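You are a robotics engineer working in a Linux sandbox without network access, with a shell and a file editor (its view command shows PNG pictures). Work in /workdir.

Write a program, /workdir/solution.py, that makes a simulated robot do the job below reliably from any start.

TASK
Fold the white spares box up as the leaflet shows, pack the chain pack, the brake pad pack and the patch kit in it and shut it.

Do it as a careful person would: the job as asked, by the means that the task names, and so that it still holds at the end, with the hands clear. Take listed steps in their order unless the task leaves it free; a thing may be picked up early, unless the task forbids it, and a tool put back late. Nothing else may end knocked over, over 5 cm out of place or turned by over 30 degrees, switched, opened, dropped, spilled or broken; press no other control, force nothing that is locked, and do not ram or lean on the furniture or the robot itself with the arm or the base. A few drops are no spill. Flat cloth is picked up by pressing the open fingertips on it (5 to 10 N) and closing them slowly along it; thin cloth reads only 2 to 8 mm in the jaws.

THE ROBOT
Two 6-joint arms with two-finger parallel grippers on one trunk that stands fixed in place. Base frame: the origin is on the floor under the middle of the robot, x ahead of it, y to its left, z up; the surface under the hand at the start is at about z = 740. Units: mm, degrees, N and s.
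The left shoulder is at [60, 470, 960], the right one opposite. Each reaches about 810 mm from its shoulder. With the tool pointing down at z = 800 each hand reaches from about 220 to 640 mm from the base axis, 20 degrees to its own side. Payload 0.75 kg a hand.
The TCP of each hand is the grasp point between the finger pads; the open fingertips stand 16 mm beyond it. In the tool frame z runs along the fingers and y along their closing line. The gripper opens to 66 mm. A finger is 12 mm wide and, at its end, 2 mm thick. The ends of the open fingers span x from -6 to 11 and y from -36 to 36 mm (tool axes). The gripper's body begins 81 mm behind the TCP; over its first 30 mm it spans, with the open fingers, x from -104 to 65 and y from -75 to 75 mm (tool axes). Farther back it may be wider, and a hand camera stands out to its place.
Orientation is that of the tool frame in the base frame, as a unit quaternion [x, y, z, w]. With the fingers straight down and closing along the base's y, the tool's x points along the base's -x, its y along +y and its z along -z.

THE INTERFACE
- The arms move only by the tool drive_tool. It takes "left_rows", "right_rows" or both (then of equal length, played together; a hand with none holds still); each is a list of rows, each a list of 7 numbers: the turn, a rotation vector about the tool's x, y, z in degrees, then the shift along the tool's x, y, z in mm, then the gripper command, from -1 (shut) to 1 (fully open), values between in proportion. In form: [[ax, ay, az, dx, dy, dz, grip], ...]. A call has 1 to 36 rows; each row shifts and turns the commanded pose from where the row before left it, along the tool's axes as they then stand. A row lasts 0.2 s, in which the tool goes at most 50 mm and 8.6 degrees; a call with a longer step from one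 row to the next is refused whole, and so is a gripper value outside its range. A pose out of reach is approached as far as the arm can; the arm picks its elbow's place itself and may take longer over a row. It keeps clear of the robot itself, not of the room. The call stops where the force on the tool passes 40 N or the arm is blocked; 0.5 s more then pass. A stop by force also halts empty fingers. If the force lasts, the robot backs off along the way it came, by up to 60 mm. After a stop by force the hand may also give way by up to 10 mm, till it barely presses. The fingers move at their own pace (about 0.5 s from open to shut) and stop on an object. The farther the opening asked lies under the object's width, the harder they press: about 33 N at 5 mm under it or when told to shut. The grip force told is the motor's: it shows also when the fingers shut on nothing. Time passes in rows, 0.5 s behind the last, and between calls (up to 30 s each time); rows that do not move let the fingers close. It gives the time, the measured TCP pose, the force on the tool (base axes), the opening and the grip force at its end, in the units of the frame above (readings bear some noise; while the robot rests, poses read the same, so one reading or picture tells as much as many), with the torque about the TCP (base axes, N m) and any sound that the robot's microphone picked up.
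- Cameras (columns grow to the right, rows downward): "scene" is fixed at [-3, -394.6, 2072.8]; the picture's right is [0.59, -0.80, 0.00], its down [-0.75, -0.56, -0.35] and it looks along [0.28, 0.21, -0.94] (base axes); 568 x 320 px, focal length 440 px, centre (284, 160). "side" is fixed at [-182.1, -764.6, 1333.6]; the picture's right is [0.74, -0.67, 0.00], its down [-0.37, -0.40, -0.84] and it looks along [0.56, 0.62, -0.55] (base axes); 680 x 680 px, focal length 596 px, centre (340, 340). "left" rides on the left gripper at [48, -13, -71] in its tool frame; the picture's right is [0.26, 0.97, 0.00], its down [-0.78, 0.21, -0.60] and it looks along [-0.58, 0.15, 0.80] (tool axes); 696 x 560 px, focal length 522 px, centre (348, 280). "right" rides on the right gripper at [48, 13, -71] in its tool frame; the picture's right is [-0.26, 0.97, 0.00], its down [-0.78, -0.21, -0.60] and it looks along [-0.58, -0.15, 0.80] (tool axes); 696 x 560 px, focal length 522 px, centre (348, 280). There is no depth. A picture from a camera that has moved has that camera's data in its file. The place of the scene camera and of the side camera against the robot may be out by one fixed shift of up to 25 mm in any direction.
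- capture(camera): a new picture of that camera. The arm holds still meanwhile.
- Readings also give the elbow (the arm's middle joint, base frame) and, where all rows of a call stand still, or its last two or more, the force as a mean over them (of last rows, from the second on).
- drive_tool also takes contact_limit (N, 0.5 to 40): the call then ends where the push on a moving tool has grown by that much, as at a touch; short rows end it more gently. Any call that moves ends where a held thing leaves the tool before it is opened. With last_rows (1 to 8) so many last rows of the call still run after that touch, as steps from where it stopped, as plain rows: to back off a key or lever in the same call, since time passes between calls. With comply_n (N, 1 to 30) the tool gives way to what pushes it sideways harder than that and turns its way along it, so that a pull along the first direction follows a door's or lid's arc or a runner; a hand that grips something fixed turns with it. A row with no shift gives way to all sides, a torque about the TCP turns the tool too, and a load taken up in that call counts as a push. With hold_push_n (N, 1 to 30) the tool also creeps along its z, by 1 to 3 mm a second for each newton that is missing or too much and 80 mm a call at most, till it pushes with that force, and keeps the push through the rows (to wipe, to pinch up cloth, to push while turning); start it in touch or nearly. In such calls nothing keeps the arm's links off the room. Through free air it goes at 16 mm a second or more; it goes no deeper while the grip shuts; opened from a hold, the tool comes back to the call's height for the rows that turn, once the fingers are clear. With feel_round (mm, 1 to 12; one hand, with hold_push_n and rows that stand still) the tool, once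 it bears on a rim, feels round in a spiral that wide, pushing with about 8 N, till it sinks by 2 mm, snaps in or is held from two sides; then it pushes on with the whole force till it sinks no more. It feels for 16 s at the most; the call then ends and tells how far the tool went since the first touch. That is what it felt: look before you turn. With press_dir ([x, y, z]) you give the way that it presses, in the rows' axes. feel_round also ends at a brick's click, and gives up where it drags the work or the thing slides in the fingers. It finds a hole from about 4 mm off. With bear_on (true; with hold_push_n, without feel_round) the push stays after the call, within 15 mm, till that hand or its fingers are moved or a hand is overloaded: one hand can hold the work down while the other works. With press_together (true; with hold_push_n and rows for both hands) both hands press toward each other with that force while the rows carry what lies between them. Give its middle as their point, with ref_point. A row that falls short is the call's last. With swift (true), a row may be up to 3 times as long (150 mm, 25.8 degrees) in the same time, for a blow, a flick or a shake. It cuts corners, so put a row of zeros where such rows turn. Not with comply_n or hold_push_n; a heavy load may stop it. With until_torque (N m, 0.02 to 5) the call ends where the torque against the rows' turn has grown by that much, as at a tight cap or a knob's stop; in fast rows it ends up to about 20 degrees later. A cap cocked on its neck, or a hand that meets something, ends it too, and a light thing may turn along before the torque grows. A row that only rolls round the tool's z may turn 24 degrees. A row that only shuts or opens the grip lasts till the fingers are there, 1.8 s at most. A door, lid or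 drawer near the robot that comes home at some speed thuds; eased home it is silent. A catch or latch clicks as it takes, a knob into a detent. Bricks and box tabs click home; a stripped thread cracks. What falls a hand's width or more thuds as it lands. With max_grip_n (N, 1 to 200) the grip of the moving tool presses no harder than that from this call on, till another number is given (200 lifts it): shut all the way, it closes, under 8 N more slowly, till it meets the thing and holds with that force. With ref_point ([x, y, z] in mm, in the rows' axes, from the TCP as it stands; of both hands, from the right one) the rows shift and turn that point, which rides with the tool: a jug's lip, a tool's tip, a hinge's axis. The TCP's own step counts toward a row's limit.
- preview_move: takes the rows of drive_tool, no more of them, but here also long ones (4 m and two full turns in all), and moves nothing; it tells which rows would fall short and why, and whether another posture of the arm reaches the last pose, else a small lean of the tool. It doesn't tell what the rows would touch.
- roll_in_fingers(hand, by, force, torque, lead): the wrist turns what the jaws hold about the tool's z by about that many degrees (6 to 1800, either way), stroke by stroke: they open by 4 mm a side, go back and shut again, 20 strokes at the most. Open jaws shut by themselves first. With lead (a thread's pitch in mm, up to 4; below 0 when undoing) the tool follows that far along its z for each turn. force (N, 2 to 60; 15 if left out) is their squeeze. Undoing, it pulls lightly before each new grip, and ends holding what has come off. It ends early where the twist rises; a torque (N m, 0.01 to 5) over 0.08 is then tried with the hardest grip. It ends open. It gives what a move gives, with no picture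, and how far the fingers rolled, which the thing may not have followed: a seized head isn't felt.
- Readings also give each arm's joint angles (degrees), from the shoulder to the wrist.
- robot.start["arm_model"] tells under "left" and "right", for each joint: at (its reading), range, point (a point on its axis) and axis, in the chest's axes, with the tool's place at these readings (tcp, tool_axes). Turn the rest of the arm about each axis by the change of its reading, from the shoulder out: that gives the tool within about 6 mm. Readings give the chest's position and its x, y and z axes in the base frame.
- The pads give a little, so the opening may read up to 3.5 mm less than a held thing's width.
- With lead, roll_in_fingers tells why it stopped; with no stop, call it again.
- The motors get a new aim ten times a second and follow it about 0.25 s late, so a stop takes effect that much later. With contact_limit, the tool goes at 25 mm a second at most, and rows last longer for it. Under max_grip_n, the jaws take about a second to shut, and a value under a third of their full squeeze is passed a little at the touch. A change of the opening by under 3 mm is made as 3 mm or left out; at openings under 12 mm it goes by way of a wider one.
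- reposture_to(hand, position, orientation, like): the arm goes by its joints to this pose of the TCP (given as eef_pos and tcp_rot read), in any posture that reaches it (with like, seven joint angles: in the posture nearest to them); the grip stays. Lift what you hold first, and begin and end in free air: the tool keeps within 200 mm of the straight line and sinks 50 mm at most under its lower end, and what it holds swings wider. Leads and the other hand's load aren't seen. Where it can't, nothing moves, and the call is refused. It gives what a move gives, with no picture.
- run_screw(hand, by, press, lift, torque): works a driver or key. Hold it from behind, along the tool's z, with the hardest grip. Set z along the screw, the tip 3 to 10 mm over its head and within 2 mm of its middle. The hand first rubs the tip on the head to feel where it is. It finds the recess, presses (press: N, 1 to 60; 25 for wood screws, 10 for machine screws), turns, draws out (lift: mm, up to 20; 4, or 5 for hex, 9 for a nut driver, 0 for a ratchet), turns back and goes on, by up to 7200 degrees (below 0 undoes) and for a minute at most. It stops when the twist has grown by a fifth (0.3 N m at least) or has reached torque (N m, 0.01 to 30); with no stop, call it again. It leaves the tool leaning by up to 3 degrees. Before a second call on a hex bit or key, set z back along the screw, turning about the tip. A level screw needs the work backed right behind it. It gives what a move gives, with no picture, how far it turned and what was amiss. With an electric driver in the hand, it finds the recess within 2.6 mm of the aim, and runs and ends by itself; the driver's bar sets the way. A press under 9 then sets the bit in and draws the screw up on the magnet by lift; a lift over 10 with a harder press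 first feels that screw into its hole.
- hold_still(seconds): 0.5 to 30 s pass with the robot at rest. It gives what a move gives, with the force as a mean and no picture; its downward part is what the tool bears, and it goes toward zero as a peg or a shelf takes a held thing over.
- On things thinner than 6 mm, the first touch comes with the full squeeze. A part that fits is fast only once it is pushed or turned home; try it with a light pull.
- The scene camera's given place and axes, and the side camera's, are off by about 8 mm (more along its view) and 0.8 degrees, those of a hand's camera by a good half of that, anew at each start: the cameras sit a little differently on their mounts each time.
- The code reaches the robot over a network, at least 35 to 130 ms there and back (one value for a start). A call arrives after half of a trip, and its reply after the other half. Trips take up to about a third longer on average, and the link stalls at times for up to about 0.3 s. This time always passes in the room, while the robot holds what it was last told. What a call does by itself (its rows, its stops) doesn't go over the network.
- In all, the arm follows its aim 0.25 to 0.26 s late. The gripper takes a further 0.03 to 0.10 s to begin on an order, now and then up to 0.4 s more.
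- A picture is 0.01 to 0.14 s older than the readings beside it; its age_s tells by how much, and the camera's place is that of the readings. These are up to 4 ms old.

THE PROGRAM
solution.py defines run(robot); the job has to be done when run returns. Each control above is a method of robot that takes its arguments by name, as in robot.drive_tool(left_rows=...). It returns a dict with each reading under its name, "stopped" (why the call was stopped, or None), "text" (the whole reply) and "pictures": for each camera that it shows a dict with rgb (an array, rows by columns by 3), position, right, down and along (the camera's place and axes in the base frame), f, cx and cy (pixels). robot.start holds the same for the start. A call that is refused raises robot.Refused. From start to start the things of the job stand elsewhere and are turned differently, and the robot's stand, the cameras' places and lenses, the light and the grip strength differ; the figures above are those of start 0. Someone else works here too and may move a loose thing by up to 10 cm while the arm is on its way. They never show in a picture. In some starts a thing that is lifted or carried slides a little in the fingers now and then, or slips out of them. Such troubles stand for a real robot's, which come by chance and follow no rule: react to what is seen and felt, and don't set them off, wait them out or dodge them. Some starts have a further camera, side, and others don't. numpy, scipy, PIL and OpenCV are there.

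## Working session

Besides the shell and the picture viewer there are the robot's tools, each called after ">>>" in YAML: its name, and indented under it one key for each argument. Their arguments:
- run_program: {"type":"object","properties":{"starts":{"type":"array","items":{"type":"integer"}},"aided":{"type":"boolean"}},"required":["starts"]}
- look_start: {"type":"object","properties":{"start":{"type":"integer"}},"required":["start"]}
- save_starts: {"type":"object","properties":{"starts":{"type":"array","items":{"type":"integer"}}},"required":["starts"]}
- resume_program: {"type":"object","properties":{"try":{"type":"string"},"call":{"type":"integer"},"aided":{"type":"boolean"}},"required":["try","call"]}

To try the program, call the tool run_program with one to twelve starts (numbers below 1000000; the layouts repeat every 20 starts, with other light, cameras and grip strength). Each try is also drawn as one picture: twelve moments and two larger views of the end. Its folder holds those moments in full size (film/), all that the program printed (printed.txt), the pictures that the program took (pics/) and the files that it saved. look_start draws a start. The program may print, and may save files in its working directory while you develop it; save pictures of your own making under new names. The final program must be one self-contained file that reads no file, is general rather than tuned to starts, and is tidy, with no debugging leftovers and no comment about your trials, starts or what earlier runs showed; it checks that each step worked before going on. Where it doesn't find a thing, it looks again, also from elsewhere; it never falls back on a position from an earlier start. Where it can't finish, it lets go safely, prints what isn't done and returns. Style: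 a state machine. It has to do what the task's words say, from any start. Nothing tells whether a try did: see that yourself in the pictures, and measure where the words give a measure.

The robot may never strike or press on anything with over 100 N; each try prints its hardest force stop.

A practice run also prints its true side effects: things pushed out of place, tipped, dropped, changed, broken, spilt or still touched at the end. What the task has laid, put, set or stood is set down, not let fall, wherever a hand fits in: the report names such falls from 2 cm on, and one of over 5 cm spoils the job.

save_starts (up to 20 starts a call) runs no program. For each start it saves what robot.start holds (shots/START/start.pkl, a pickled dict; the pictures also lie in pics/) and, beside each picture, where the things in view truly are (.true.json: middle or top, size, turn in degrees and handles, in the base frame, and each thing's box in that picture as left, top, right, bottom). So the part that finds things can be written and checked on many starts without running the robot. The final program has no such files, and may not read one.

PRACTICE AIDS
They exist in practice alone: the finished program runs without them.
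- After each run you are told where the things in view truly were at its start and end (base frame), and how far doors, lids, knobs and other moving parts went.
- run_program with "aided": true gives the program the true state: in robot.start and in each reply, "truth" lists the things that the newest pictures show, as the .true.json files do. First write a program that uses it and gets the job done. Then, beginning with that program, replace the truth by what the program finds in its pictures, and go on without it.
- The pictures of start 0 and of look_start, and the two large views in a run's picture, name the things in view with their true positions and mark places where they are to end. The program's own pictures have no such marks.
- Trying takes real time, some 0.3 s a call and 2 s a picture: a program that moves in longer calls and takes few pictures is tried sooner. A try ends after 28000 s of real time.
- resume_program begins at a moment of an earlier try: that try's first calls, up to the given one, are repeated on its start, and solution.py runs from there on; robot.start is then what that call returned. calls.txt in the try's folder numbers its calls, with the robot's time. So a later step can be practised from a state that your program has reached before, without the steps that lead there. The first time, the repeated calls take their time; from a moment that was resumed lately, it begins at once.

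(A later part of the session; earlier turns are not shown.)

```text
truly, parts that move: white spares box front wall turns from 90 (shut) to 0 (open) degrees: -0 at the start, -2 to 90.5 on the way, 89.5 at the end; white spares box right side turns from 90 (shut) to 0 (open) degrees: 0 at the start, 0 to 144.1 on the way, 89.7 at the end; white spares box wall top turns from 90 (shut) to 0 (open) degrees: -0 at the start, -0.1 to 135.9 on the way, 84.2 at the end; white spares box back wall turns from 90 (shut) to 0 (open) degrees: -0 at the start, -1.1 to 90.6 on the way, 87.8 at the end; white spares box right front ear turns from 90 (shut) to 0 (open) degrees: -0 at the start, -17.8 to 149.7 on the way, 89.6 at the end; white spares box left side turns from 90 (shut) to 0 (open) degrees: 0 at the start, 0 to 149.7 on the way, 89.7 at the end; white spares box inner wall turns from 90 (shut) to 0 (open) degrees: -0 at the start, -0 to 105.4 on the way, 95 at the end; white spares box right back ear turns from 90 (shut) to 0 (open) degrees: 0 at the start, -18 to 157.5 on the way, 89.8 at the end
The box is folded, packed and shut.

start 29: the program ran to its end; ended at 1437 s after 592 calls; force stops 0; side effects: none; picture: runs/109_start29/film.png
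truly, at the start (base frame, mm): white spares box middle [361.0, -261.0, 741.0], turned -177.0 degrees; chain pack middle [453.0, 100.0, 759.0], turned -79.0 degrees; white spares box inside top [362.0, -263.0, 743.0], turned -177.0 degrees; brake pad pack middle [366.0, 85.0, 758.0], turned -82.0 degrees; patch kit middle [282.0, 71.0, 758.0], turned -85.0 degrees; spares board middle [366.0, 85.0, 744.0], turned -80.0 degrees; white spares box back wall middle [368.0, -369.0, 741.0], turned to -0.0 degrees (shut 90.0, open 0.0); white spares box inner wall middle [352.0, -94.0, 741.0], turned to -0.0 degrees (shut 90.0, open 0.0); white spares box left back ear middle [491.0, -361.0, 741.0], turned to 0.0 degrees (shut 90.0, open 0.0); white spares box lid middle [374.0, -472.0, 741.0], turned to 0.0 degrees (shut 90.0, open 0.0); white spares box wall top middle [353.0, -123.0, 741.0], turned to -0.0 degrees (shut 90.0, open 0.0); white spares box left lid wing middle [486.0, -468.0, 741.0], turned to 0.0 degrees (shut 90.0, open 0.0); white spares box left side middle [484.0, -254.0, 741.0], turned to 0.0 degrees (shut 90.0, open 0.0); white spares box right back ear middle [245.0, -375.0, 741.0], turned to 0.0 degrees (shut 90.0, open 0.0); white spares box front wall middle [355.0, -153.0, 741.0], turned to -0.0 degrees (shut 90.0, open 0.0); white spares box right lid wing middle [262.0, -482.0, 741.0], turned to 0.0 degrees (shut 90.0, open 0.0)
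truly, at the end (base frame, mm): white spares box middle [348.0, -154.0, 741.0], turned 179.0 degrees; chain pack middle [405.0, -154.0, 753.0], turned -90.0 degrees; white spares box inside top [348.0, -156.0, 743.0], turned 179.0 degrees; brake pad pack middle [295.0, -147.0, 752.0], turned -90.0 degrees; patch kit middle [349.0, -147.0, 752.0], turned -91.0 degrees; white spares box back wall middle [347.0, -237.0, 768.0], turned to 87.8 degrees (shut 90.0, open 0.0); white spares box right back ear middle [280.0, -231.0, 768.0], turned to 89.8 degrees (shut 90.0, open 0.0); white spares box left back ear middle [414.0, -233.0, 768.0], turned to 89.8 degrees (shut 90.0, open 0.0); white spares box lid middle [348.0, -161.0, 792.0], turned to 94.2 degrees (shut 90.0, open 0.0); spares board middle [366.0, 85.0, 744.0], turned -80.0 degrees; white spares box right lid wing middle [255.0, -157.0, 771.0], turned to 89.0 degrees (shut 90.0, open 0.0); white spares box right side middle [251.0, -153.0, 768.0], turned to 89.8 degrees (shut 90.0, open 0.0); white spares box left lid wing middle [439.0, -160.0, 771.0], turned to 92.5 degrees (shut 90.0, open 0.0); white spares box left side middle [444.0, -155.0, 768.0], turned to 90.6 degrees (shut 90.0, open 0.0); white spares box wall top middle [349.0, -75.0, 794.0], turned to 94.8 degrees (shut 90.0, open 0.0); white spares box right front ear middle [282.0, -75.0, 768.0], turned to 89.6 degrees (shut 90.0, open 0.0)
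truly, parts that move: white spares box back wall turns from 90 (shut) to 0 (open) degrees: -0 at the start, -4.7 to 90.5 on the way, 87.8 at the end; white spares box inner wall turns from 90 (shut) to 0 (open) degrees: -0 at the start, -0 to 107 on the way, 84.4 at the end; white spares box left back ear turns from 90 (shut) to 0 (open) degrees: 0 at the start, -29.8 to 158.7 on the way, 89.8 at the end; white spares box lid turns from 90 (shut) to 0 (open) degrees: 0 at the start, -0.2 to 94.7 on the way, 94.2 at the end; white spares box wall top turns from 90 (shut) to 0 (open) degrees: -0 at the start, -0.1 to 133.6 on the way, 94.8 at the end; white spares box left lid wing turns from 90 (shut) to 0 (open) degrees: 0 at the start, 0 to 156.2 on the way, 92.5 at the end; white spares box left side turns from 90 (shut) to 0 (open) degrees: 0 at the start, 0 to 148.6 on the way, 90.6 at the end; white spares box right back ear turns from 90 (shut) to 0 (open) degrees: 0 at the start, -16.4 to 157.4 on the way, 89.8 at the end
The box is folded, packed and shut.

start 30: the program ran to its end; ended at 1660 s after 684 calls; force stops 1, the hardest at 40 N; side effects: none; picture: runs/109_start30/film.png
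truly, at the start (base frame, mm): white spares box middle [368.0, -241.0, 741.0], turned -161.0 degrees; chain pack middle [449.0, 78.0, 759.0], turned -106.0 degrees; white spares box inside top [368.0, -242.0, 743.0], turned -161.0 degrees; brake pad pack middle [365.0, 105.0, 758.0], turned -109.0 degrees; patch kit middle [284.0, 130.0, 758.0], turned -113.0 degrees; spares board middle [365.0, 105.0, 744.0], turned -107.0 degrees; white spares box front wall middle [333.0, -138.0, 741.0], turned to -0.0 degrees (shut 90.0, open 0.0); white spares box wall top middle [323.0, -110.0, 741.0], turned to -0.0 degrees (shut 90.0, open 0.0); white spares box left side middle [484.0, -201.0, 741.0], turned to 0.0 degrees (shut 90.0, open 0.0); white spares box left front ear middle [450.0, -99.0, 741.0], turned to -0.0 degrees (shut 90.0, open 0.0); white spares box inner wall middle [314.0, -82.0, 741.0], turned to -0.0 degrees (shut 90.0, open 0.0); white spares box right side middle [251.0, -280.0, 741.0], turned to 0.0 degrees (shut 90.0, open 0.0); white spares box right front ear middle [217.0, -178.0, 741.0], turned to -0.0 degrees (shut 90.0, open 0.0); white spares box back wall middle [403.0, -343.0, 741.0], turned to -0.0 degrees (shut 90.0, open 0.0); white spares box left back ear middle [519.0, -303.0, 741.0], turned to 0.0 degrees (shut 90.0, open 0.0); white spares box right back ear middle [286.0, -382.0, 741.0], turned to 0.0 degrees (shut 90.0, open 0.0)
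truly, at the end (base frame, mm): white spares box middle [349.0, -118.0, 741.0], turned 176.0 degrees; chain pack middle [404.0, -123.0, 753.0], turned -95.0 degrees; white spares box inside top [349.0, -119.0, 743.0], turned 176.0 degrees; brake pad pack middle [294.0, -106.0, 752.0], turned -91.0 degrees; patch kit middle [348.0, -111.0, 752.0], turned -92.0 degrees; white spares box back wall middle [343.0, -200.0, 768.0], turned to 87.5 degrees (shut 90.0, open 0.0); white spares box right back ear middle [276.0, -191.0, 768.0], turned to 89.8 degrees (shut 90.0, open 0.0); spares board middle [365.0, 105.0, 744.0], turned -107.0 degrees; white spares box left back ear middle [410.0, -201.0, 768.0], turned to 89.7 degrees (shut 90.0, open 0.0); white spares box lid middle [348.0, -125.0, 797.0], turned to 90.7 degrees (shut 90.0, open 0.0); white spares box wall top middle [354.0, -39.0, 795.0], turned to 83.5 degrees (shut 90.0, open 0.0); white spares box right lid wing middle [257.0, -115.0, 776.0], turned to 91.8 degrees (shut 90.0, open 0.0); white spares box right side middle [252.0, -111.0, 768.0], turned to 89.7 degrees (shut 90.0, open 0.0); white spares box right front ear middle [287.0, -35.0, 768.0], turned to 89.6 degrees (shut 90.0, open 0.0); white spares box left lid wing middle [439.0, -127.0, 777.0], turned to 93.1 degrees (shut 90.0, open 0.0); white spares box front wall middle [354.0, -36.0, 768.0], turned to 89.5 degrees (shut 90.0, open 0.0)
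truly, parts that move: white spares box front wall turns from 90 (shut) to 0 (open) degrees: -0 at the start, -2.4 to 90.5 on the way, 89.5 at the end; white spares box wall top turns from 90 (shut) to 0 (open) degrees: -0 at the start, -0.1 to 133.9 on the way, 83.5 at the end; white spares box left side turns from 90 (shut) to 0 (open) degrees: 0 at the start, 0 to 153 on the way, 90 at the end; white spares box left front ear turns from 90 (shut) to 0 (open) degrees: -0 at the start, -45.8 to 149.4 on the way, 89.6 at the end; white spares box inner wall turns from 90 (shut) to 0 (open) degrees: -0 at the start, -0 to 107.4 on the way, 95.7 at the end; white spares box right side turns from 90 (shut) to 0 (open) degrees: 0 at the start, 0 to 148.2 on the way, 89.7 at the end; white spares box right front ear turns from 90 (shut) to 0 (open) degrees: -0 at the start, -27.8 to 150.4 on the way, 89.6 at the end; white spares box back wall turns from 90 (shut) to 0 (open) degrees: -0 at the start, -0.6 to 90.5 on the way, 87.5 at the end
The box is folded, packed and shut.

start 31: the program ran to its end; ended at 1399 s after 555 calls; force stops 1, the hardest at 40 N; side effects: none; picture: runs/109_start31/film.png
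truly, at the start (base frame, mm): white spares box middle [398.0, -257.0, 741.0], turned -180.0 degrees; chain pack middle [472.0, 95.0, 759.0], turned -88.0 degrees; white spares box inside top [398.0, -259.0, 743.0], turned -180.0 degrees; brake pad pack middle [384.0, 95.0, 758.0], turned -92.0 degrees; patch kit middle [299.0, 95.0, 758.0], turned -95.0 degrees; white spares box back wall middle [399.0, -366.0, 741.0], turned to -0.0 degrees (shut 90.0, open 0.0); white spares box right side middle [275.0, -258.0, 741.0], turned to 0.0 degrees (shut 90.0, open 0.0); white spares box front wall middle [398.0, -149.0, 741.0], turned to -0.0 degrees (shut 90.0, open 0.0); white spares box right back ear middle [276.0, -366.0, 741.0], turned to 0.0 degrees (shut 90.0, open 0.0); white spares box left side middle [521.0, -257.0, 741.0], turned to 0.0 degrees (shut 90.0, open 0.0); white spares box wall top middle [397.0, -119.0, 741.0], turned to -0.0 degrees (shut 90.0, open 0.0); white spares box right front ear middle [275.0, -151.0, 741.0], turned to -0.0 degrees (shut 90.0, open 0.0); white spares box left back ear middle [522.0, -364.0, 741.0], turned to 0.0 degrees (shut 90.0, open 0.0); white spares box inner wall middle [397.0, -90.0, 741.0], turned to -0.0 degrees (shut 90.0, open 0.0); box leaflet middle [656.0, -284.0, 873.0], turned -91.0 degrees; white spares box lid middle [399.0, -469.0, 741.0], turned to 0.0 degrees (shut 90.0, open 0.0)
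truly, at the end (base frame, mm): white spares box middle [344.0, -122.0, 741.0], turned 178.0 degrees; chain pack middle [394.0, -126.0, 753.0], turned -92.0 degrees; white spares box inside top [344.0, -124.0, 743.0], turned 178.0 degrees; brake pad pack middle [285.0, -115.0, 752.0], turned -92.0 degrees; patch kit middle [339.0, -117.0, 752.0], turned -92.0 degrees; white spares box back wall middle [342.0, -204.0, 768.0], turned to 87.8 degrees (shut 90.0, open 0.0); white spares box right back ear middle [274.0, -198.0, 768.0], turned to 89.7 degrees (shut 90.0, open 0.0); white spares box left back ear middle [409.0, -203.0, 768.0], turned to 89.5 degrees (shut 90.0, open 0.0); white spares box lid middle [344.0, -129.0, 791.0], turned to 94.7 degrees (shut 90.0, open 0.0); spares board middle [384.0, 95.0, 744.0], turned -90.0 degrees; white spares box right lid wing middle [253.0, -123.0, 771.0], turned to 92.2 degrees (shut 90.0, open 0.0); white spares box right side middle [248.0, -118.0, 768.0], turned to 89.7 degrees (shut 90.0, open 0.0); white spares box wall top middle [347.0, -43.0, 795.0], turned to 85.9 degrees (shut 90.0, open 0.0); white spares box left lid wing middle [435.0, -130.0, 771.0], turned to 92.1 degrees (shut 90.0, open 0.0); white spares box right front ear middle [280.0, -41.0, 768.0], turned to 89.6 degrees (shut 90.0, open 0.0); white spares box left side middle [441.0, -125.0, 768.0], turned to 90.3 degrees (shut 90.0, open 0.0)
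truly, parts that move: white spares box back wall turns from 90 (shut) to 0 (open) degrees: -0 at the start, -5.6 to 90.5 on the way, 87.8 at the end; white spares box right side turns from 90 (shut) to 0 (open) degrees: 0 at the start, 0 to 145.2 on the way, 89.7 at the end; white spares box front wall turns from 90 (shut) to 0 (open) degrees: -0 at the start, -2.8 to 90.4 on the way, 89.5 at the end; white spares box right back ear turns from 90 (shut) to 0 (open) degrees: 0 at the start, -20.8 to 157.3 on the way, 89.7 at the end; white spares box left side turns from 90 (shut) to 0 (open) degrees: 0 at the start, 0 to 149.9 on the way, 90.3 at the end; white spares box wall top turns from 90 (shut) to 0 (open) degrees: -0 at the start, -0.1 to 136.6 on the way, 85.9 at the end; white spares box right front ear turns from 90 (shut) to 0 (open) degrees: -0 at the start, -20.6 to 150.6 on the way, 89.6 at the end; white spares box left back ear turns from 90 (shut) to 0 (open) degrees: 0 at the start, -34.8 to 159.5 on the way, 89.5 at the end
The box is folded, packed and shut.

start 33: the program ran to its end; ended at 1352 s after 557 calls; force stops 1, the hardest at 40 N; side effects: none; picture: runs/109_start33/film.png
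truly, at the start (base frame, mm): white spares box middle [375.0, -244.0, 741.0], turned -173.0 degrees; chain pack middle [452.0, 153.0, 759.0], turned -69.0 degrees; white spares box inside top [375.0, -246.0, 743.0], turned -173.0 degrees; brake pad pack middle [370.0, 123.0, 758.0], turned -72.0 degrees; patch kit middle [290.0, 95.0, 758.0], turned -76.0 degrees; white spares box front wall middle [362.0, -137.0, 741.0], turned to -0.0 degrees (shut 90.0, open 0.0); white spares box right front ear middle [240.0, -151.0, 741.0], turned to -0.0 degrees (shut 90.0, open 0.0); white spares box wall top middle [359.0, -107.0, 741.0], turned to -0.0 degrees (shut 90.0, open 0.0); spares board middle [370.0, 123.0, 744.0], turned -70.0 degrees; white spares box inner wall middle [356.0, -78.0, 741.0], turned to -0.0 degrees (shut 90.0, open 0.0); white spares box right side middle [252.0, -258.0, 741.0], turned to 0.0 degrees (shut 90.0, open 0.0); white spares box left front ear middle [485.0, -123.0, 741.0], turned to -0.0 degrees (shut 90.0, open 0.0); white spares box left side middle [497.0, -230.0, 741.0], turned to 0.0 degrees (shut 90.0, open 0.0); white spares box back wall middle [387.0, -352.0, 741.0], turned to -0.0 degrees (shut 90.0, open 0.0); white spares box right back ear middle [264.0, -365.0, 741.0], turned to 0.0 degrees (shut 90.0, open 0.0); white spares box left back ear middle [509.0, -337.0, 741.0], turned to 0.0 degrees (shut 90.0, open 0.0)
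truly, at the end (base frame, mm): white spares box middle [347.0, -124.0, 741.0], turned 177.0 degrees; chain pack middle [403.0, -127.0, 753.0], turned -94.0 degrees; white spares box inside top [347.0, -126.0, 743.0], turned 177.0 degrees; brake pad pack middle [291.0, -113.0, 752.0], turned -91.0 degrees; patch kit middle [346.0, -116.0, 752.0], turned -93.0 degrees; white spares box back wall middle [342.0, -206.0, 768.0], turned to 87.7 degrees (shut 90.0, open 0.0); white spares box right back ear middle [275.0, -198.0, 768.0], turned to 89.9 degrees (shut 90.0, open 0.0); spares board middle [370.0, 123.0, 744.0], turned -70.0 degrees; white spares box left back ear middle [410.0, -206.0, 768.0], turned to 89.8 degrees (shut 90.0, open 0.0); white spares box lid middle [347.0, -131.0, 793.0], turned to 93.5 degrees (shut 90.0, open 0.0); white spares box right lid wing middle [255.0, -123.0, 772.0], turned to 91.1 degrees (shut 90.0, open 0.0); white spares box right side middle [250.0, -118.0, 768.0], turned to 89.5 degrees (shut 90.0, open 0.0); white spares box wall top middle [352.0, -46.0, 795.0], turned to 82.5 degrees (shut 90.0, open 0.0); white spares box left lid wing middle [438.0, -133.0, 772.0], turned to 92.3 degrees (shut 90.0, open 0.0); white spares box left side middle [444.0, -130.0, 768.0], turned to 89.5 degrees (shut 90.0, open 0.0); white spares box right front ear middle [284.0, -42.0, 768.0], turned to 89.6 degrees (shut 90.0, open 0.0)
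truly, parts that move: white spares box front wall turns from 90 (shut) to 0 (open) degrees: -0 at the start, -2.8 to 90.5 on the way, 89.5 at the end; white spares box right front ear turns from 90 (shut) to 0 (open) degrees: -0 at the start, -17.2 to 149.5 on the way, 89.6 at the end; white spares box wall top turns from 90 (shut) to 0 (open) degrees: -0 at the start, -0.1 to 134.6 on the way, 82.5 at the end; white spares box inner wall turns from 90 (shut) to 0 (open) degrees: -0 at the start, -0 to 107.1 on the way, 96.7 at the end; white spares box right side turns from 90 (shut) to 0 (open) degrees: 0 at the start, 0 to 143.9 on the way, 89.5 at the end; white spares box left front ear turns from 90 (shut) to 0 (open) degrees: -0 at the start, -23.8 to 150.3 on the way, 89.6 at the end; white spares box left side turns from 90 (shut) to 0 (open) degrees: 0 at the start, 0 to 146.4 on the way, 89.5 at the end; white spares box back wall turns from 90 (shut) to 0 (open) degrees: -0 at the start, -5.2 to 90.5 on the way, 87.7 at the end
The box is folded, packed and shut.

start 34: the program ran to its end; ended at 1266 s after 513 calls; force stops 0; side effects: none; picture: runs/109_start34/film.png
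truly, at the start (base frame, mm): white spares box middle [401.0, -214.0, 741.0], turned 179.0 degrees; chain pack middle [487.0, 89.0, 759.0], turned -79.0 degrees; white spares box inside top [401.0, -216.0, 743.0], turned 179.0 degrees; brake pad pack middle [401.0, 74.0, 758.0], turned -82.0 degrees; patch kit middle [317.0, 59.0, 758.0], turned -86.0 degrees; white spares box left back ear middle [521.0, -325.0, 741.0], turned to 0.0 degrees (shut 90.0, open 0.0); white spares box back wall middle [398.0, -322.0, 741.0], turned to -0.0 degrees (shut 90.0, open 0.0); white spares box left side middle [524.0, -217.0, 741.0], turned to 0.0 degrees (shut 90.0, open 0.0); box leaflet middle [680.0, -283.0, 873.0], turned -84.0 degrees; white spares box left lid wing middle [508.0, -431.0, 741.0], turned to 0.0 degrees (shut 90.0, open 0.0); white spares box lid middle [396.0, -425.0, 741.0], turned to 0.0 degrees (shut 90.0, open 0.0); white spares box right back ear middle [275.0, -319.0, 741.0], turned to 0.0 degrees (shut 90.0, open 0.0); white spares box left front ear middle [526.0, -110.0, 741.0], turned to -0.0 degrees (shut 90.0, open 0.0); white spares box front wall middle [403.0, -106.0, 741.0], turned to -0.0 degrees (shut 90.0, open 0.0); white spares box right side middle [278.0, -211.0, 741.0], turned to 0.0 degrees (shut 90.0, open 0.0); white spares box right lid wing middle [283.0, -426.0, 741.0], turned to 0.0 degrees (shut 90.0, open 0.0)
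truly, at the end (base frame, mm): white spares box middle [352.0, -125.0, 741.0], turned 177.0 degrees; chain pack middle [402.0, -128.0, 753.0], turned -93.0 degrees; white spares box inside top [352.0, -126.0, 743.0], turned 177.0 degrees; brake pad pack middle [295.0, -114.0, 752.0], turned -92.0 degrees; patch kit middle [349.0, -118.0, 752.0], turned -92.0 degrees; white spares box back wall middle [348.0, -207.0, 768.0], turned to 87.8 degrees (shut 90.0, open 0.0); white spares box right back ear middle [281.0, -200.0, 768.0], turned to 89.6 degrees (shut 90.0, open 0.0); white spares box left back ear middle [415.0, -206.0, 768.0], turned to 89.5 degrees (shut 90.0, open 0.0); white spares box lid middle [352.0, -132.0, 791.0], turned to 94.7 degrees (shut 90.0, open 0.0); spares board middle [401.0, 74.0, 744.0], turned -80.0 degrees; white spares box right lid wing middle [260.0, -125.0, 771.0], turned to 91.5 degrees (shut 90.0, open 0.0); white spares box right side middle [255.0, -120.0, 768.0], turned to 89.7 degrees (shut 90.0, open 0.0); white spares box left lid wing middle [443.0, -133.0, 771.0], turned to 90.8 degrees (shut 90.0, open 0.0); white spares box wall top middle [355.0, -46.0, 795.0], turned to 85.4 degrees (shut 90.0, open 0.0); white spares box left side middle [448.0, -129.0, 768.0], turned to 90.4 degrees (shut 90.0, open 0.0); white spares box right front ear middle [288.0, -43.0, 768.0], turned to 89.6 degrees (shut 90.0, open 0.0)
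truly, parts that move: white spares box left back ear turns from 90 (shut) to 0 (open) degrees: 0 at the start, -36.8 to 158.1 on the way, 89.5 at the end; white spares box back wall turns from 90 (shut) to 0 (open) degrees: -0 at the start, -0.7 to 90.6 on the way, 87.8 at the end; white spares box left side turns from 90 (shut) to 0 (open) degrees: 0 at the start, 0 to 150.4 on the way, 90.4 at the end; white spares box left lid wing turns from 90 (shut) to 0 (open) degrees: 0 at the start, 0 to 153.6 on the way, 90.8 at the end; white spares box lid turns from 90 (shut) to 0 (open) degrees: 0 at the start, -0.3 to 94.7 on the way, 94.7 at the end; white spares box right back ear turns from 90 (shut) to 0 (open) degrees: 0 at the start, -27.9 to 157.5 on the way, 89.6 at the end; white spares box left front ear turns from 90 (shut) to 0 (open) degrees: -0 at the start, -36.4 to 150.3 on the way, 89.6 at the end; white spares box front wall turns from 90 (shut) to 0 (open) degrees: -0 at the start, -2.6 to 90.5 on the way, 89.5 at the end
The box is folded, packed and shut.

start 35: the program ran to its end; ended at 1511 s after 599 calls; force stops 0; side effects: none; picture: runs/109_start35/film.png
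truly, at the start (base frame, mm): white spares box middle [368.0, -256.0, 741.0], turned 165.0 degrees; chain pack middle [477.0, 80.0, 759.0], turned -111.0 degrees; white spares box inside top [368.0, -258.0, 743.0], turned 165.0 degrees; brake pad pack middle [396.0, 113.0, 758.0], turned -114.0 degrees; patch kit middle [317.0, 145.0, 758.0], turned -118.0 degrees; spares board middle [396.0, 113.0, 744.0], turned -112.0 degrees; white spares box right front ear middle [277.0, -120.0, 741.0], turned to -0.0 degrees (shut 90.0, open 0.0); white spares box right side middle [249.0, -224.0, 741.0], turned to 0.0 degrees (shut 90.0, open 0.0); white spares box front wall middle [396.0, -151.0, 741.0], turned to -0.0 degrees (shut 90.0, open 0.0); white spares box wall top middle [404.0, -123.0, 741.0], turned to -0.0 degrees (shut 90.0, open 0.0); white spares box inner wall middle [412.0, -94.0, 741.0], turned to -0.0 degrees (shut 90.0, open 0.0); white spares box right back ear middle [222.0, -328.0, 741.0], turned to 0.0 degrees (shut 90.0, open 0.0); white spares box back wall middle [340.0, -361.0, 741.0], turned to -0.0 degrees (shut 90.0, open 0.0); white spares box left front ear middle [515.0, -184.0, 741.0], turned to -0.0 degrees (shut 90.0, open 0.0); white spares box left side middle [487.0, -288.0, 741.0], turned to 0.0 degrees (shut 90.0, open 0.0); white spares box left back ear middle [460.0, -392.0, 741.0], turned to 0.0 degrees (shut 90.0, open 0.0)
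truly, at the end (base frame, mm): white spares box middle [353.0, -108.0, 741.0], turned 176.0 degrees; chain pack middle [408.0, -111.0, 753.0], turned -93.0 degrees; white spares box inside top [352.0, -109.0, 743.0], turned 176.0 degrees; brake pad pack middle [301.0, -97.0, 752.0], turned -93.0 degrees; patch kit middle [352.0, -98.0, 752.0], turned -94.0 degrees; white spares box back wall middle [347.0, -190.0, 768.0], turned to 87.8 degrees (shut 90.0, open 0.0); white spares box right back ear middle [280.0, -181.0, 768.0], turned to 89.5 degrees (shut 90.0, open 0.0); white spares box left back ear middle [414.0, -191.0, 768.0], turned to 89.5 degrees (shut 90.0, open 0.0); spares board middle [396.0, 113.0, 744.0], turned -112.0 degrees; white spares box lid middle [352.0, -115.0, 791.0], turned to 94.7 degrees (shut 90.0, open 0.0); white spares box wall top middle [358.0, -29.0, 795.0], turned to 84.4 degrees (shut 90.0, open 0.0); white spares box right lid wing middle [261.0, -106.0, 771.0], turned to 90.6 degrees (shut 90.0, open 0.0); white spares box right side middle [256.0, -101.0, 768.0], turned to 89.7 degrees (shut 90.0, open 0.0); white spares box right front ear middle [291.0, -25.0, 768.0], turned to 89.6 degrees (shut 90.0, open 0.0); white spares box left lid wing middle [443.0, -118.0, 771.0], turned to 92.4 degrees (shut 90.0, open 0.0); white spares box front wall middle [358.0, -26.0, 768.0], turned to 89.5 degrees (shut 90.0, open 0.0)
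truly, parts that move: white spares box right front ear turns from 90 (shut) to 0 (open) degrees: -0 at the start, -22 to 149.9 on the way, 89.6 at the end; white spares box right side turns from 90 (shut) to 0 (open) degrees: 0 at the start, 0 to 145.7 on the way, 89.7 at the end; white spares box front wall turns from 90 (shut) to 0 (open) degrees: -0 at the start, -2.2 to 90.5 on the way, 89.5 at the end; white spares box wall top turns from 90 (shut) to 0 (open) degrees: -0 at the start, -0.1 to 133.1 on the way, 84.4 at the end; white spares box inner wall turns from 90 (shut) to 0 (open) degrees: -0 at the start, -0 to 108.8 on the way, 94.8 at the end; white spares box right back ear turns from 90 (shut) to 0 (open) degrees: 0 at the start, -22.2 to 158.1 on the way, 89.5 at the end; white spares box back wall turns from 90 (shut) to 0 (open) degrees: -0 at the start, -1.1 to 90.5 on the way, 87.8 at the end; white spares box left front ear turns from 90 (shut) to 0 (open) degrees: -0 at the start, -31.2 to 150.7 on the way, 89.6 at the end
The box is folded, packed and shut.

start 36: the program ran to its end; ended at 1252 s after 508 calls; force stops 1, the hardest at 40 N; side effects: none; picture: runs/109_start36/film.png
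truly, at the start (base frame, mm): white spares box middle [375.0, -236.0, 741.0], turned -178.0 degrees; chain pack middle [466.0, 63.0, 759.0], turned -94.0 degrees; white spares box inside top [375.0, -237.0, 743.0], turned -178.0 degrees; brake pad pack middle [379.0, 71.0, 758.0], turned -97.0 degrees; patch kit middle [294.0, 79.0, 758.0], turned -101.0 degrees; spares board middle [379.0, 71.0, 744.0], turned -95.0 degrees; white spares box front wall middle [371.0, -127.0, 741.0], turned to -0.0 degrees (shut 90.0, open 0.0); white spares box wall top middle [370.0, -98.0, 741.0], turned to -0.0 degrees (shut 90.0, open 0.0); white spares box inner wall middle [368.0, -68.0, 741.0], turned to -0.0 degrees (shut 90.0, open 0.0); white spares box left front ear middle [494.0, -123.0, 741.0], turned to -0.0 degrees (shut 90.0, open 0.0); white spares box right front ear middle [248.0, -133.0, 741.0], turned to -0.0 degrees (shut 90.0, open 0.0); white spares box left side middle [498.0, -231.0, 741.0], turned to 0.0 degrees (shut 90.0, open 0.0); white spares box right side middle [252.0, -240.0, 741.0], turned to 0.0 degrees (shut 90.0, open 0.0); white spares box back wall middle [379.0, -344.0, 741.0], turned to -0.0 degrees (shut 90.0, open 0.0); white spares box left back ear middle [502.0, -338.0, 741.0], turned to 0.0 degrees (shut 90.0, open 0.0); white spares box right back ear middle [256.0, -348.0, 741.0], turned to 0.0 degrees (shut 90.0, open 0.0)
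truly, at the end (base frame, mm): white spares box middle [342.0, -125.0, 741.0], turned 177.0 degrees; chain pack middle [396.0, -128.0, 753.0], turned -92.0 degrees; white spares box inside top [342.0, -127.0, 743.0], turned 177.0 degrees; brake pad pack middle [288.0, -114.0, 752.0], turned -92.0 degrees; patch kit middle [341.0, -118.0, 752.0], turned -92.0 degrees; white spares box back wall middle [338.0, -208.0, 768.0], turned to 87.7 degrees (shut 90.0, open 0.0); white spares box right back ear middle [271.0, -200.0, 768.0], turned to 89.9 degrees (shut 90.0, open 0.0); white spares box left back ear middle [406.0, -207.0, 768.0], turned to 89.8 degrees (shut 90.0, open 0.0); white spares box lid middle [342.0, -132.0, 792.0], turned to 93.8 degrees (shut 90.0, open 0.0); spares board middle [379.0, 71.0, 744.0], turned -95.0 degrees; white spares box right lid wing middle [250.0, -125.0, 772.0], turned to 90.2 degrees (shut 90.0, open 0.0); white spares box right side middle [246.0, -120.0, 768.0], turned to 89.7 degrees (shut 90.0, open 0.0); white spares box wall top middle [346.0, -47.0, 795.0], turned to 84.4 degrees (shut 90.0, open 0.0); white spares box left lid wing middle [434.0, -134.0, 772.0], turned to 91.2 degrees (shut 90.0, open 0.0); white spares box left side middle [439.0, -130.0, 768.0], turned to 89.6 degrees (shut 90.0, open 0.0); white spares box right front ear middle [279.0, -43.0, 768.0], turned to 89.6 degrees (shut 90.0, open 0.0)
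truly, parts that move: white spares box front wall turns from 90 (shut) to 0 (open) degrees: -0 at the start, -2.6 to 90.5 on the way, 89.5 at the end; white spares box wall top turns from 90 (shut) to 0 (open) degrees: -0 at the start, -0.1 to 132.7 on the way, 84.4 at the end; white spares box inner wall turns from 90 (shut) to 0 (open) degrees: -0 at the start, -0 to 108.1 on the way, 94.8 at the end; white spares box left front ear turns from 90 (shut) to 0 (open) degrees: -0 at the start, -30.3 to 150.4 on the way, 89.6 at the end; white spares box right front ear turns from 90 (shut) to 0 (open) degrees: -0 at the start, -27.2 to 150.7 on the way, 89.6 at the end; white spares box left side turns from 90 (shut) to 0 (open) degrees: 0 at the start, 0 to 148.9 on the way, 89.6 at the end; white spares box right side turns from 90 (shut) to 0 (open) degrees: 0 at the start, 0 to 147.5 on the way, 89.7 at the end; white spares box back wall turns from 90 (shut) to 0 (open) degrees: -0 at the start, -0.8 to 90.5 on the way, 87.7 at the end
The box is folded, packed and shut.

start 37: the program ran to its end; ended at 1461 s after 579 calls; force stops 0; side effects: none; picture: runs/109_start37/film.png
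truly, at the start (base frame, mm): white spares box middle [432.0, -261.0, 741.0], turned 163.0 degrees; chain pack middle [490.0, 93.0, 759.0], turned -96.0 degrees; white spares box inside top [432.0, -262.0, 743.0], turned 163.0 degrees; brake pad pack middle [403.0, 105.0, 758.0], turned -100.0 degrees; patch kit middle [319.0, 116.0, 758.0], turned -103.0 degrees; spares board middle [403.0, 105.0, 744.0], turned -98.0 degrees; white spares box right side middle [315.0, -224.0, 741.0], turned to 0.0 degrees (shut 90.0, open 0.0); white spares box right front ear middle [347.0, -121.0, 741.0], turned to -0.0 degrees (shut 90.0, open 0.0); white spares box front wall middle [465.0, -157.0, 741.0], turned to -0.0 degrees (shut 90.0, open 0.0); white spares box right back ear middle [283.0, -327.0, 741.0], turned to 0.0 degrees (shut 90.0, open 0.0); white spares box inner wall middle [482.0, -101.0, 741.0], turned to -0.0 degrees (shut 90.0, open 0.0); white spares box wall top middle [474.0, -129.0, 741.0], turned to -0.0 degrees (shut 90.0, open 0.0); white spares box back wall middle [400.0, -364.0, 741.0], turned to -0.0 degrees (shut 90.0, open 0.0); white spares box right lid wing middle [261.0, -432.0, 741.0], turned to 0.0 degrees (shut 90.0, open 0.0); white spares box left side middle [550.0, -298.0, 741.0], turned to 0.0 degrees (shut 90.0, open 0.0); white spares box left front ear middle [582.0, -195.0, 741.0], turned to -0.0 degrees (shut 90.0, open 0.0)
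truly, at the end (base frame, mm): white spares box middle [351.0, -123.0, 741.0], turned 179.0 degrees; chain pack middle [406.0, -125.0, 753.0], turned -92.0 degrees; white spares box inside top [351.0, -124.0, 743.0], turned 179.0 degrees; brake pad pack middle [300.0, -117.0, 752.0], turned -91.0 degrees; patch kit middle [352.0, -118.0, 752.0], turned -91.0 degrees; white spares box back wall middle [349.0, -205.0, 768.0], turned to 87.7 degrees (shut 90.0, open 0.0); white spares box right back ear middle [282.0, -200.0, 768.0], turned to 89.5 degrees (shut 90.0, open 0.0); white spares box left back ear middle [417.0, -203.0, 768.0], turned to 89.5 degrees (shut 90.0, open 0.0); white spares box lid middle [351.0, -130.0, 794.0], turned to 92.8 degrees (shut 90.0, open 0.0); spares board middle [403.0, 105.0, 744.0], turned -98.0 degrees; white spares box right lid wing middle [260.0, -124.0, 773.0], turned to 92.7 degrees (shut 90.0, open 0.0); white spares box wall top middle [353.0, -44.0, 795.0], turned to 82.1 degrees (shut 90.0, open 0.0); white spares box right side middle [254.0, -120.0, 768.0], turned to 89.3 degrees (shut 90.0, open 0.0); white spares box left lid wing middle [441.0, -128.0, 773.0], turned to 94.4 degrees (shut 90.0, open 0.0); white spares box right front ear middle [285.0, -43.0, 768.0], turned to 89.6 degrees (shut 90.0, open 0.0); white spares box front wall middle [353.0, -41.0, 768.0], turned to 89.5 degrees (shut 90.0, open 0.0)
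truly, parts that move: white spares box right side turns from 90 (shut) to 0 (open) degrees: 0 at the start, 0 to 144.3 on the way, 89.3 at the end; white spares box right front ear turns from 90 (shut) to 0 (open) degrees: -0 at the start, -18.1 to 149.9 on the way, 89.6 at the end; white spares box front wall turns from 90 (shut) to 0 (open) degrees: -0 at the start, -2.5 to 90.4 on the way, 89.5 at the end; white spares box right back ear turns from 90 (shut) to 0 (open) degrees: 0 at the start, -18.4 to 158 on the way, 89.5 at the end; white spares box inner wall turns from 90 (shut) to 0 (open) degrees: -0 at the start, -0 to 108 on the way, 97.1 at the end; white spares box wall top turns from 90 (shut) to 0 (open) degrees: -0 at the start, -0.1 to 130 on the way, 82.1 at the end; white spares box back wall turns from 90 (shut) to 0 (open) degrees: -0 at the start, -3.5 to 90.6 on the way, 87.7 at the end; white spares box right lid wing turns from 90 (shut) to 0 (open) degrees: 0 at the start, 0 to 156 on the way, 92.7 at the end
The box is folded, packed and shut.

start 38: the program ran to its end; ended at 1288 s after 528 calls; force stops 0; side effects: none; picture: runs/109_start38/film.png
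truly, at the start (base frame, mm): white spares box middle [369.0, -249.0, 741.0], turned 179.0 degrees; chain pack middle [494.0, 96.0, 759.0], turned -82.0 degrees; white spares box inside top [369.0, -250.0, 743.0], turned 179.0 degrees; brake pad pack middle [406.0, 86.0, 758.0], turned -86.0 degrees; patch kit middle [322.0, 77.0, 758.0], turned -89.0 degrees; spares board middle [406.0, 86.0, 744.0], turned -84.0 degrees; white spares box back wall middle [368.0, -357.0, 741.0], turned to -0.0 degrees (shut 90.0, open 0.0); white spares box left side middle [493.0, -250.0, 741.0], turned to 0.0 degrees (shut 90.0, open 0.0); white spares box left back ear middle [491.0, -357.0, 741.0], turned to 0.0 degrees (shut 90.0, open 0.0); white spares box front wall middle [371.0, -140.0, 741.0], turned to -0.0 degrees (shut 90.0, open 0.0); white spares box right side middle [246.0, -247.0, 741.0], turned to 0.0 degrees (shut 90.0, open 0.0); box leaflet middle [651.0, -272.0, 873.0], turned -92.0 degrees; white spares box right back ear middle [245.0, -355.0, 741.0], turned to 0.0 degrees (shut 90.0, open 0.0); white spares box wall top middle [371.0, -110.0, 741.0], turned to -0.0 degrees (shut 90.0, open 0.0); white spares box left front ear middle [494.0, -142.0, 741.0], turned to -0.0 degrees (shut 90.0, open 0.0); white spares box inner wall middle [371.0, -81.0, 741.0], turned to -0.0 degrees (shut 90.0, open 0.0)
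truly, at the end (base frame, mm): white spares box middle [341.0, -131.0, 741.0], turned 176.0 degrees; chain pack middle [394.0, -137.0, 753.0], turned -95.0 degrees; white spares box inside top [341.0, -133.0, 743.0], turned 176.0 degrees; brake pad pack middle [282.0, -116.0, 752.0], turned -92.0 degrees; patch kit middle [338.0, -124.0, 752.0], turned -94.0 degrees; white spares box back wall middle [335.0, -214.0, 768.0], turned to 87.8 degrees (shut 90.0, open 0.0); white spares box right back ear middle [268.0, -204.0, 768.0], turned to 90.6 degrees (shut 90.0, open 0.0); white spares box left back ear middle [402.0, -214.0, 768.0], turned to 89.6 degrees (shut 90.0, open 0.0); white spares box lid middle [340.0, -138.0, 793.0], turned to 93.3 degrees (shut 90.0, open 0.0); spares board middle [406.0, 86.0, 744.0], turned -84.0 degrees; white spares box right lid wing middle [250.0, -129.0, 772.0], turned to 93.6 degrees (shut 90.0, open 0.0); white spares box right side middle [244.0, -124.0, 768.0], turned to 89.7 degrees (shut 90.0, open 0.0); white spares box left lid wing middle [431.0, -141.0, 772.0], turned to 92.0 degrees (shut 90.0, open 0.0); white spares box wall top middle [346.0, -53.0, 795.0], turned to 82.8 degrees (shut 90.0, open 0.0); white spares box left side middle [437.0, -138.0, 768.0], turned to 90.1 degrees (shut 90.0, open 0.0); white spares box right front ear middle [279.0, -48.0, 768.0], turned to 89.6 degrees (shut 90.0, open 0.0)
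truly, parts that move: white spares box back wall turns from 90 (shut) to 0 (open) degrees: -0 at the start, -1.1 to 90.5 on the way, 87.8 at the end; white spares box left side turns from 90 (shut) to 0 (open) degrees: 0 at the start, 0 to 150.5 on the way, 90.1 at the end; white spares box left back ear turns from 90 (shut) to 0 (open) degrees: 0 at the start, -37.1 to 156.9 on the way, 89.6 at the end; white spares box front wall turns from 90 (shut) to 0 (open) degrees: -0 at the start, -3 to 90.5 on the way, 89.5 at the end; white spares box right side turns from 90 (shut) to 0 (open) degrees: 0 at the start, 0 to 145.9 on the way, 89.7 at the end; white spares box right back ear turns from 90 (shut) to 0 (open) degrees: 0 at the start, -22.6 to 158.7 on the way, 90.6 at the end; white spares box wall top turns from 90 (shut) to 0 (open) degrees: -0 at the start, -0.1 to 134.6 on the way, 82.8 at the end; white spares box left front ear turns from 90 (shut) to 0 (open) degrees: -0 at the start, -36.7 to 150 on the way, 89.6 at the end
The box is folded, packed and shut.
```

```bash
cd /workdir/runs; for r in 109_start*; do echo "## $r: $(tail -1 $r/log.txt | cut -c1-150)"; grep -n -E '!!|\(force\)|HEAL' $r/log.txt | sed -E 's/(ch|br|pa)[lr]S?[0-9.]+ \[[^]]*\] -?[0-9]+ ?//g' | cut -c1-260; done
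```

```text
## 109_start28: x=347 y=-119 yaw=-4 front=90 NS=90 rim=84 back=88 NFE=90 FS=90 inner=95 NBE=90 FFE=90 FBE=90 lid=95 NW=90 flap=85 FW=91
## 109_start29: x=348 y=-154 yaw=-1 back=88 inner=84 FBE=90 lid=94 rim=95 FW=92 FS=91 NBE=90 front=90 NW=89 flap=86 FFE=90 NFE=90 NS=90
56:509  >  | err [ 0.5 -1.8  2.8] g51.4 g0.0N17 !! the brake pad pack is not squarely between the fingers
59:586 shut_  > y=-154 yaw=-1 FBE=90 | 1:87,90,89/y-105 HEAL lid <579l y-17 flap-35 > y-17 rim-8 flap-35 NS-2 2:87,90,89/y-154 3:87,90,89/y-155 4:87,92,88/y-154 merits 257 184 182 193 194
## 109_start30: x=349 y=-118 yaw=-4 front=90 rim=84 FS=90 FFE=90 inner=96 NS=90 NFE=90 back=88 FBE=90 NBE=90 NW=92 lid=91 flap=89 FW=93
30:300 lever  > rim=79 | -0,134,25 HEAL FFE FBE
38:367 roll_  > x=315 y=-112 yaw=5 front=51 rim=77 inner=36 back=2 | 1:88,93,50/90,90 g40N18i5 -14:89,96,59/90,90 g30N22i11  !! stopped in row 7 (left hand): FORCE 40 N (the readings are from after the  merits 195 124
65:619  >  | err [ 1.3 -0.5 -0.1] g51.5 err [ 0.4 -2.   1.1] g46.7 g16.6N6 !! the patch kit is not squarely between the fingers
68:676 shut_  > x=349 y=-118 FBE=90 NBE=90 lid=91 flap=89 || 1:88,91,89/y-118 <673l NOFIT > !! the box is not where it was merits 371 216 205 213 373 <680lr flap-43 > merits 400 383
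## 109_start31: x=344 y=-122 yaw=-2 back=88 NS=90 front=90 NBE=90 FS=90 rim=86 NFE=90 FBE=90 inner=93 lid=95 NW=92 flap=85 FW=92 FFE=90
18:186 fold_ FBE  > FBE=92  HEAL FFE NFE 158 <187r FBE-13 >
36:348 thumb FW  > x=374 y=-137 yaw=-20 FW=28 | s1F20  !! stopped in row 11 (right hand): FORCE 40 N (the readings are from after th
## 109_start33: x=347 y=-124 yaw=-3 front=90 NFE=90 rim=82 inner=97 NS=90 FFE=90 FS=90 back=88 NBE=90 FBE=90 lid=94 NW=91 flap=86 FW=92
36:339 thumb FW  > x=380 y=-133 yaw=-22 FW=30 | s-3F15  !! stopped in row 11 (right hand): FORCE 40 N (the readings are from after th
## 109_start34: x=352 y=-125 yaw=-3 FBE=90 back=88 FS=90 FW=91 lid=95 NBE=90 FFE=90 front=90 NS=90 NW=92 flap=85 inner=94 NFE=90 rim=85
## 109_start35: x=353 y=-108 yaw=-4 NFE=90 NS=90 front=90 rim=84 inner=95 NBE=90 back=88 FFE=90 FS=90 FBE=90 lid=95 FW=92 flap=85 NW=91
24:231 fold_ FBE  > x=377 y=-253 FBE=91 || !! the card is not between the fingers
59:593 shut_  > y=-108 NBE=90 | 1:87,89,90/y-108 HEAL lid y-14 lid-23 flap-35 2:87,89,90/y-108 3:88,92,88/y-108 4:88,95,85/y-108 merits 328 198 197 143 354 <597lr lid-6 flap-23 >
## 109_start36: x=342 y=-125 yaw=-3 front=90 rim=84 inner=95 FFE=90 NFE=90 FS=90 NS=90 back=88 FBE=90 NBE=90 lid=94 NW=90 flap=86 FW=91
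34:318 thumb FW  > x=375 y=-136 yaw=-22 FW=33  s-1F17 72/g49/N9/A-19/F33 (force)
## 109_start37: x=351 y=-123 yaw=-1 NS=89 NFE=90 front=90 NBE=90 inner=97 rim=82 back=88 NW=93 FS=90 FFE=90 lid=93 FW=94 flap=87 FBE=90
## 109_start38: x=341 y=-131 yaw=-4 back=88 FS=90 FBE=90 front=90 NS=90 NBE=91 rim=83 FFE=90 inner=96 lid=93 NW=94 flap=86 FW=92 NFE=90
## 109_start47: x=339 y=-121 yaw=-2 FS=90 front=90 back=88 rim=84 FFE=90 FBE=90 NS=90 inner=95 NFE=90 lid=93 NW=93 flap=87 NBE=90 FW=93
27:271 lever  > front=4 rim=82 | HEAL FFE 4,138,27
## 109_start80: x=345 y=-127 yaw=-2 NS=90 front=90 NFE=90 back=88 rim=84 NBE=90 inner=96 FS=90 FFE=90 FBE=90 lid=95 NW=93 flap=85 FW=91
```

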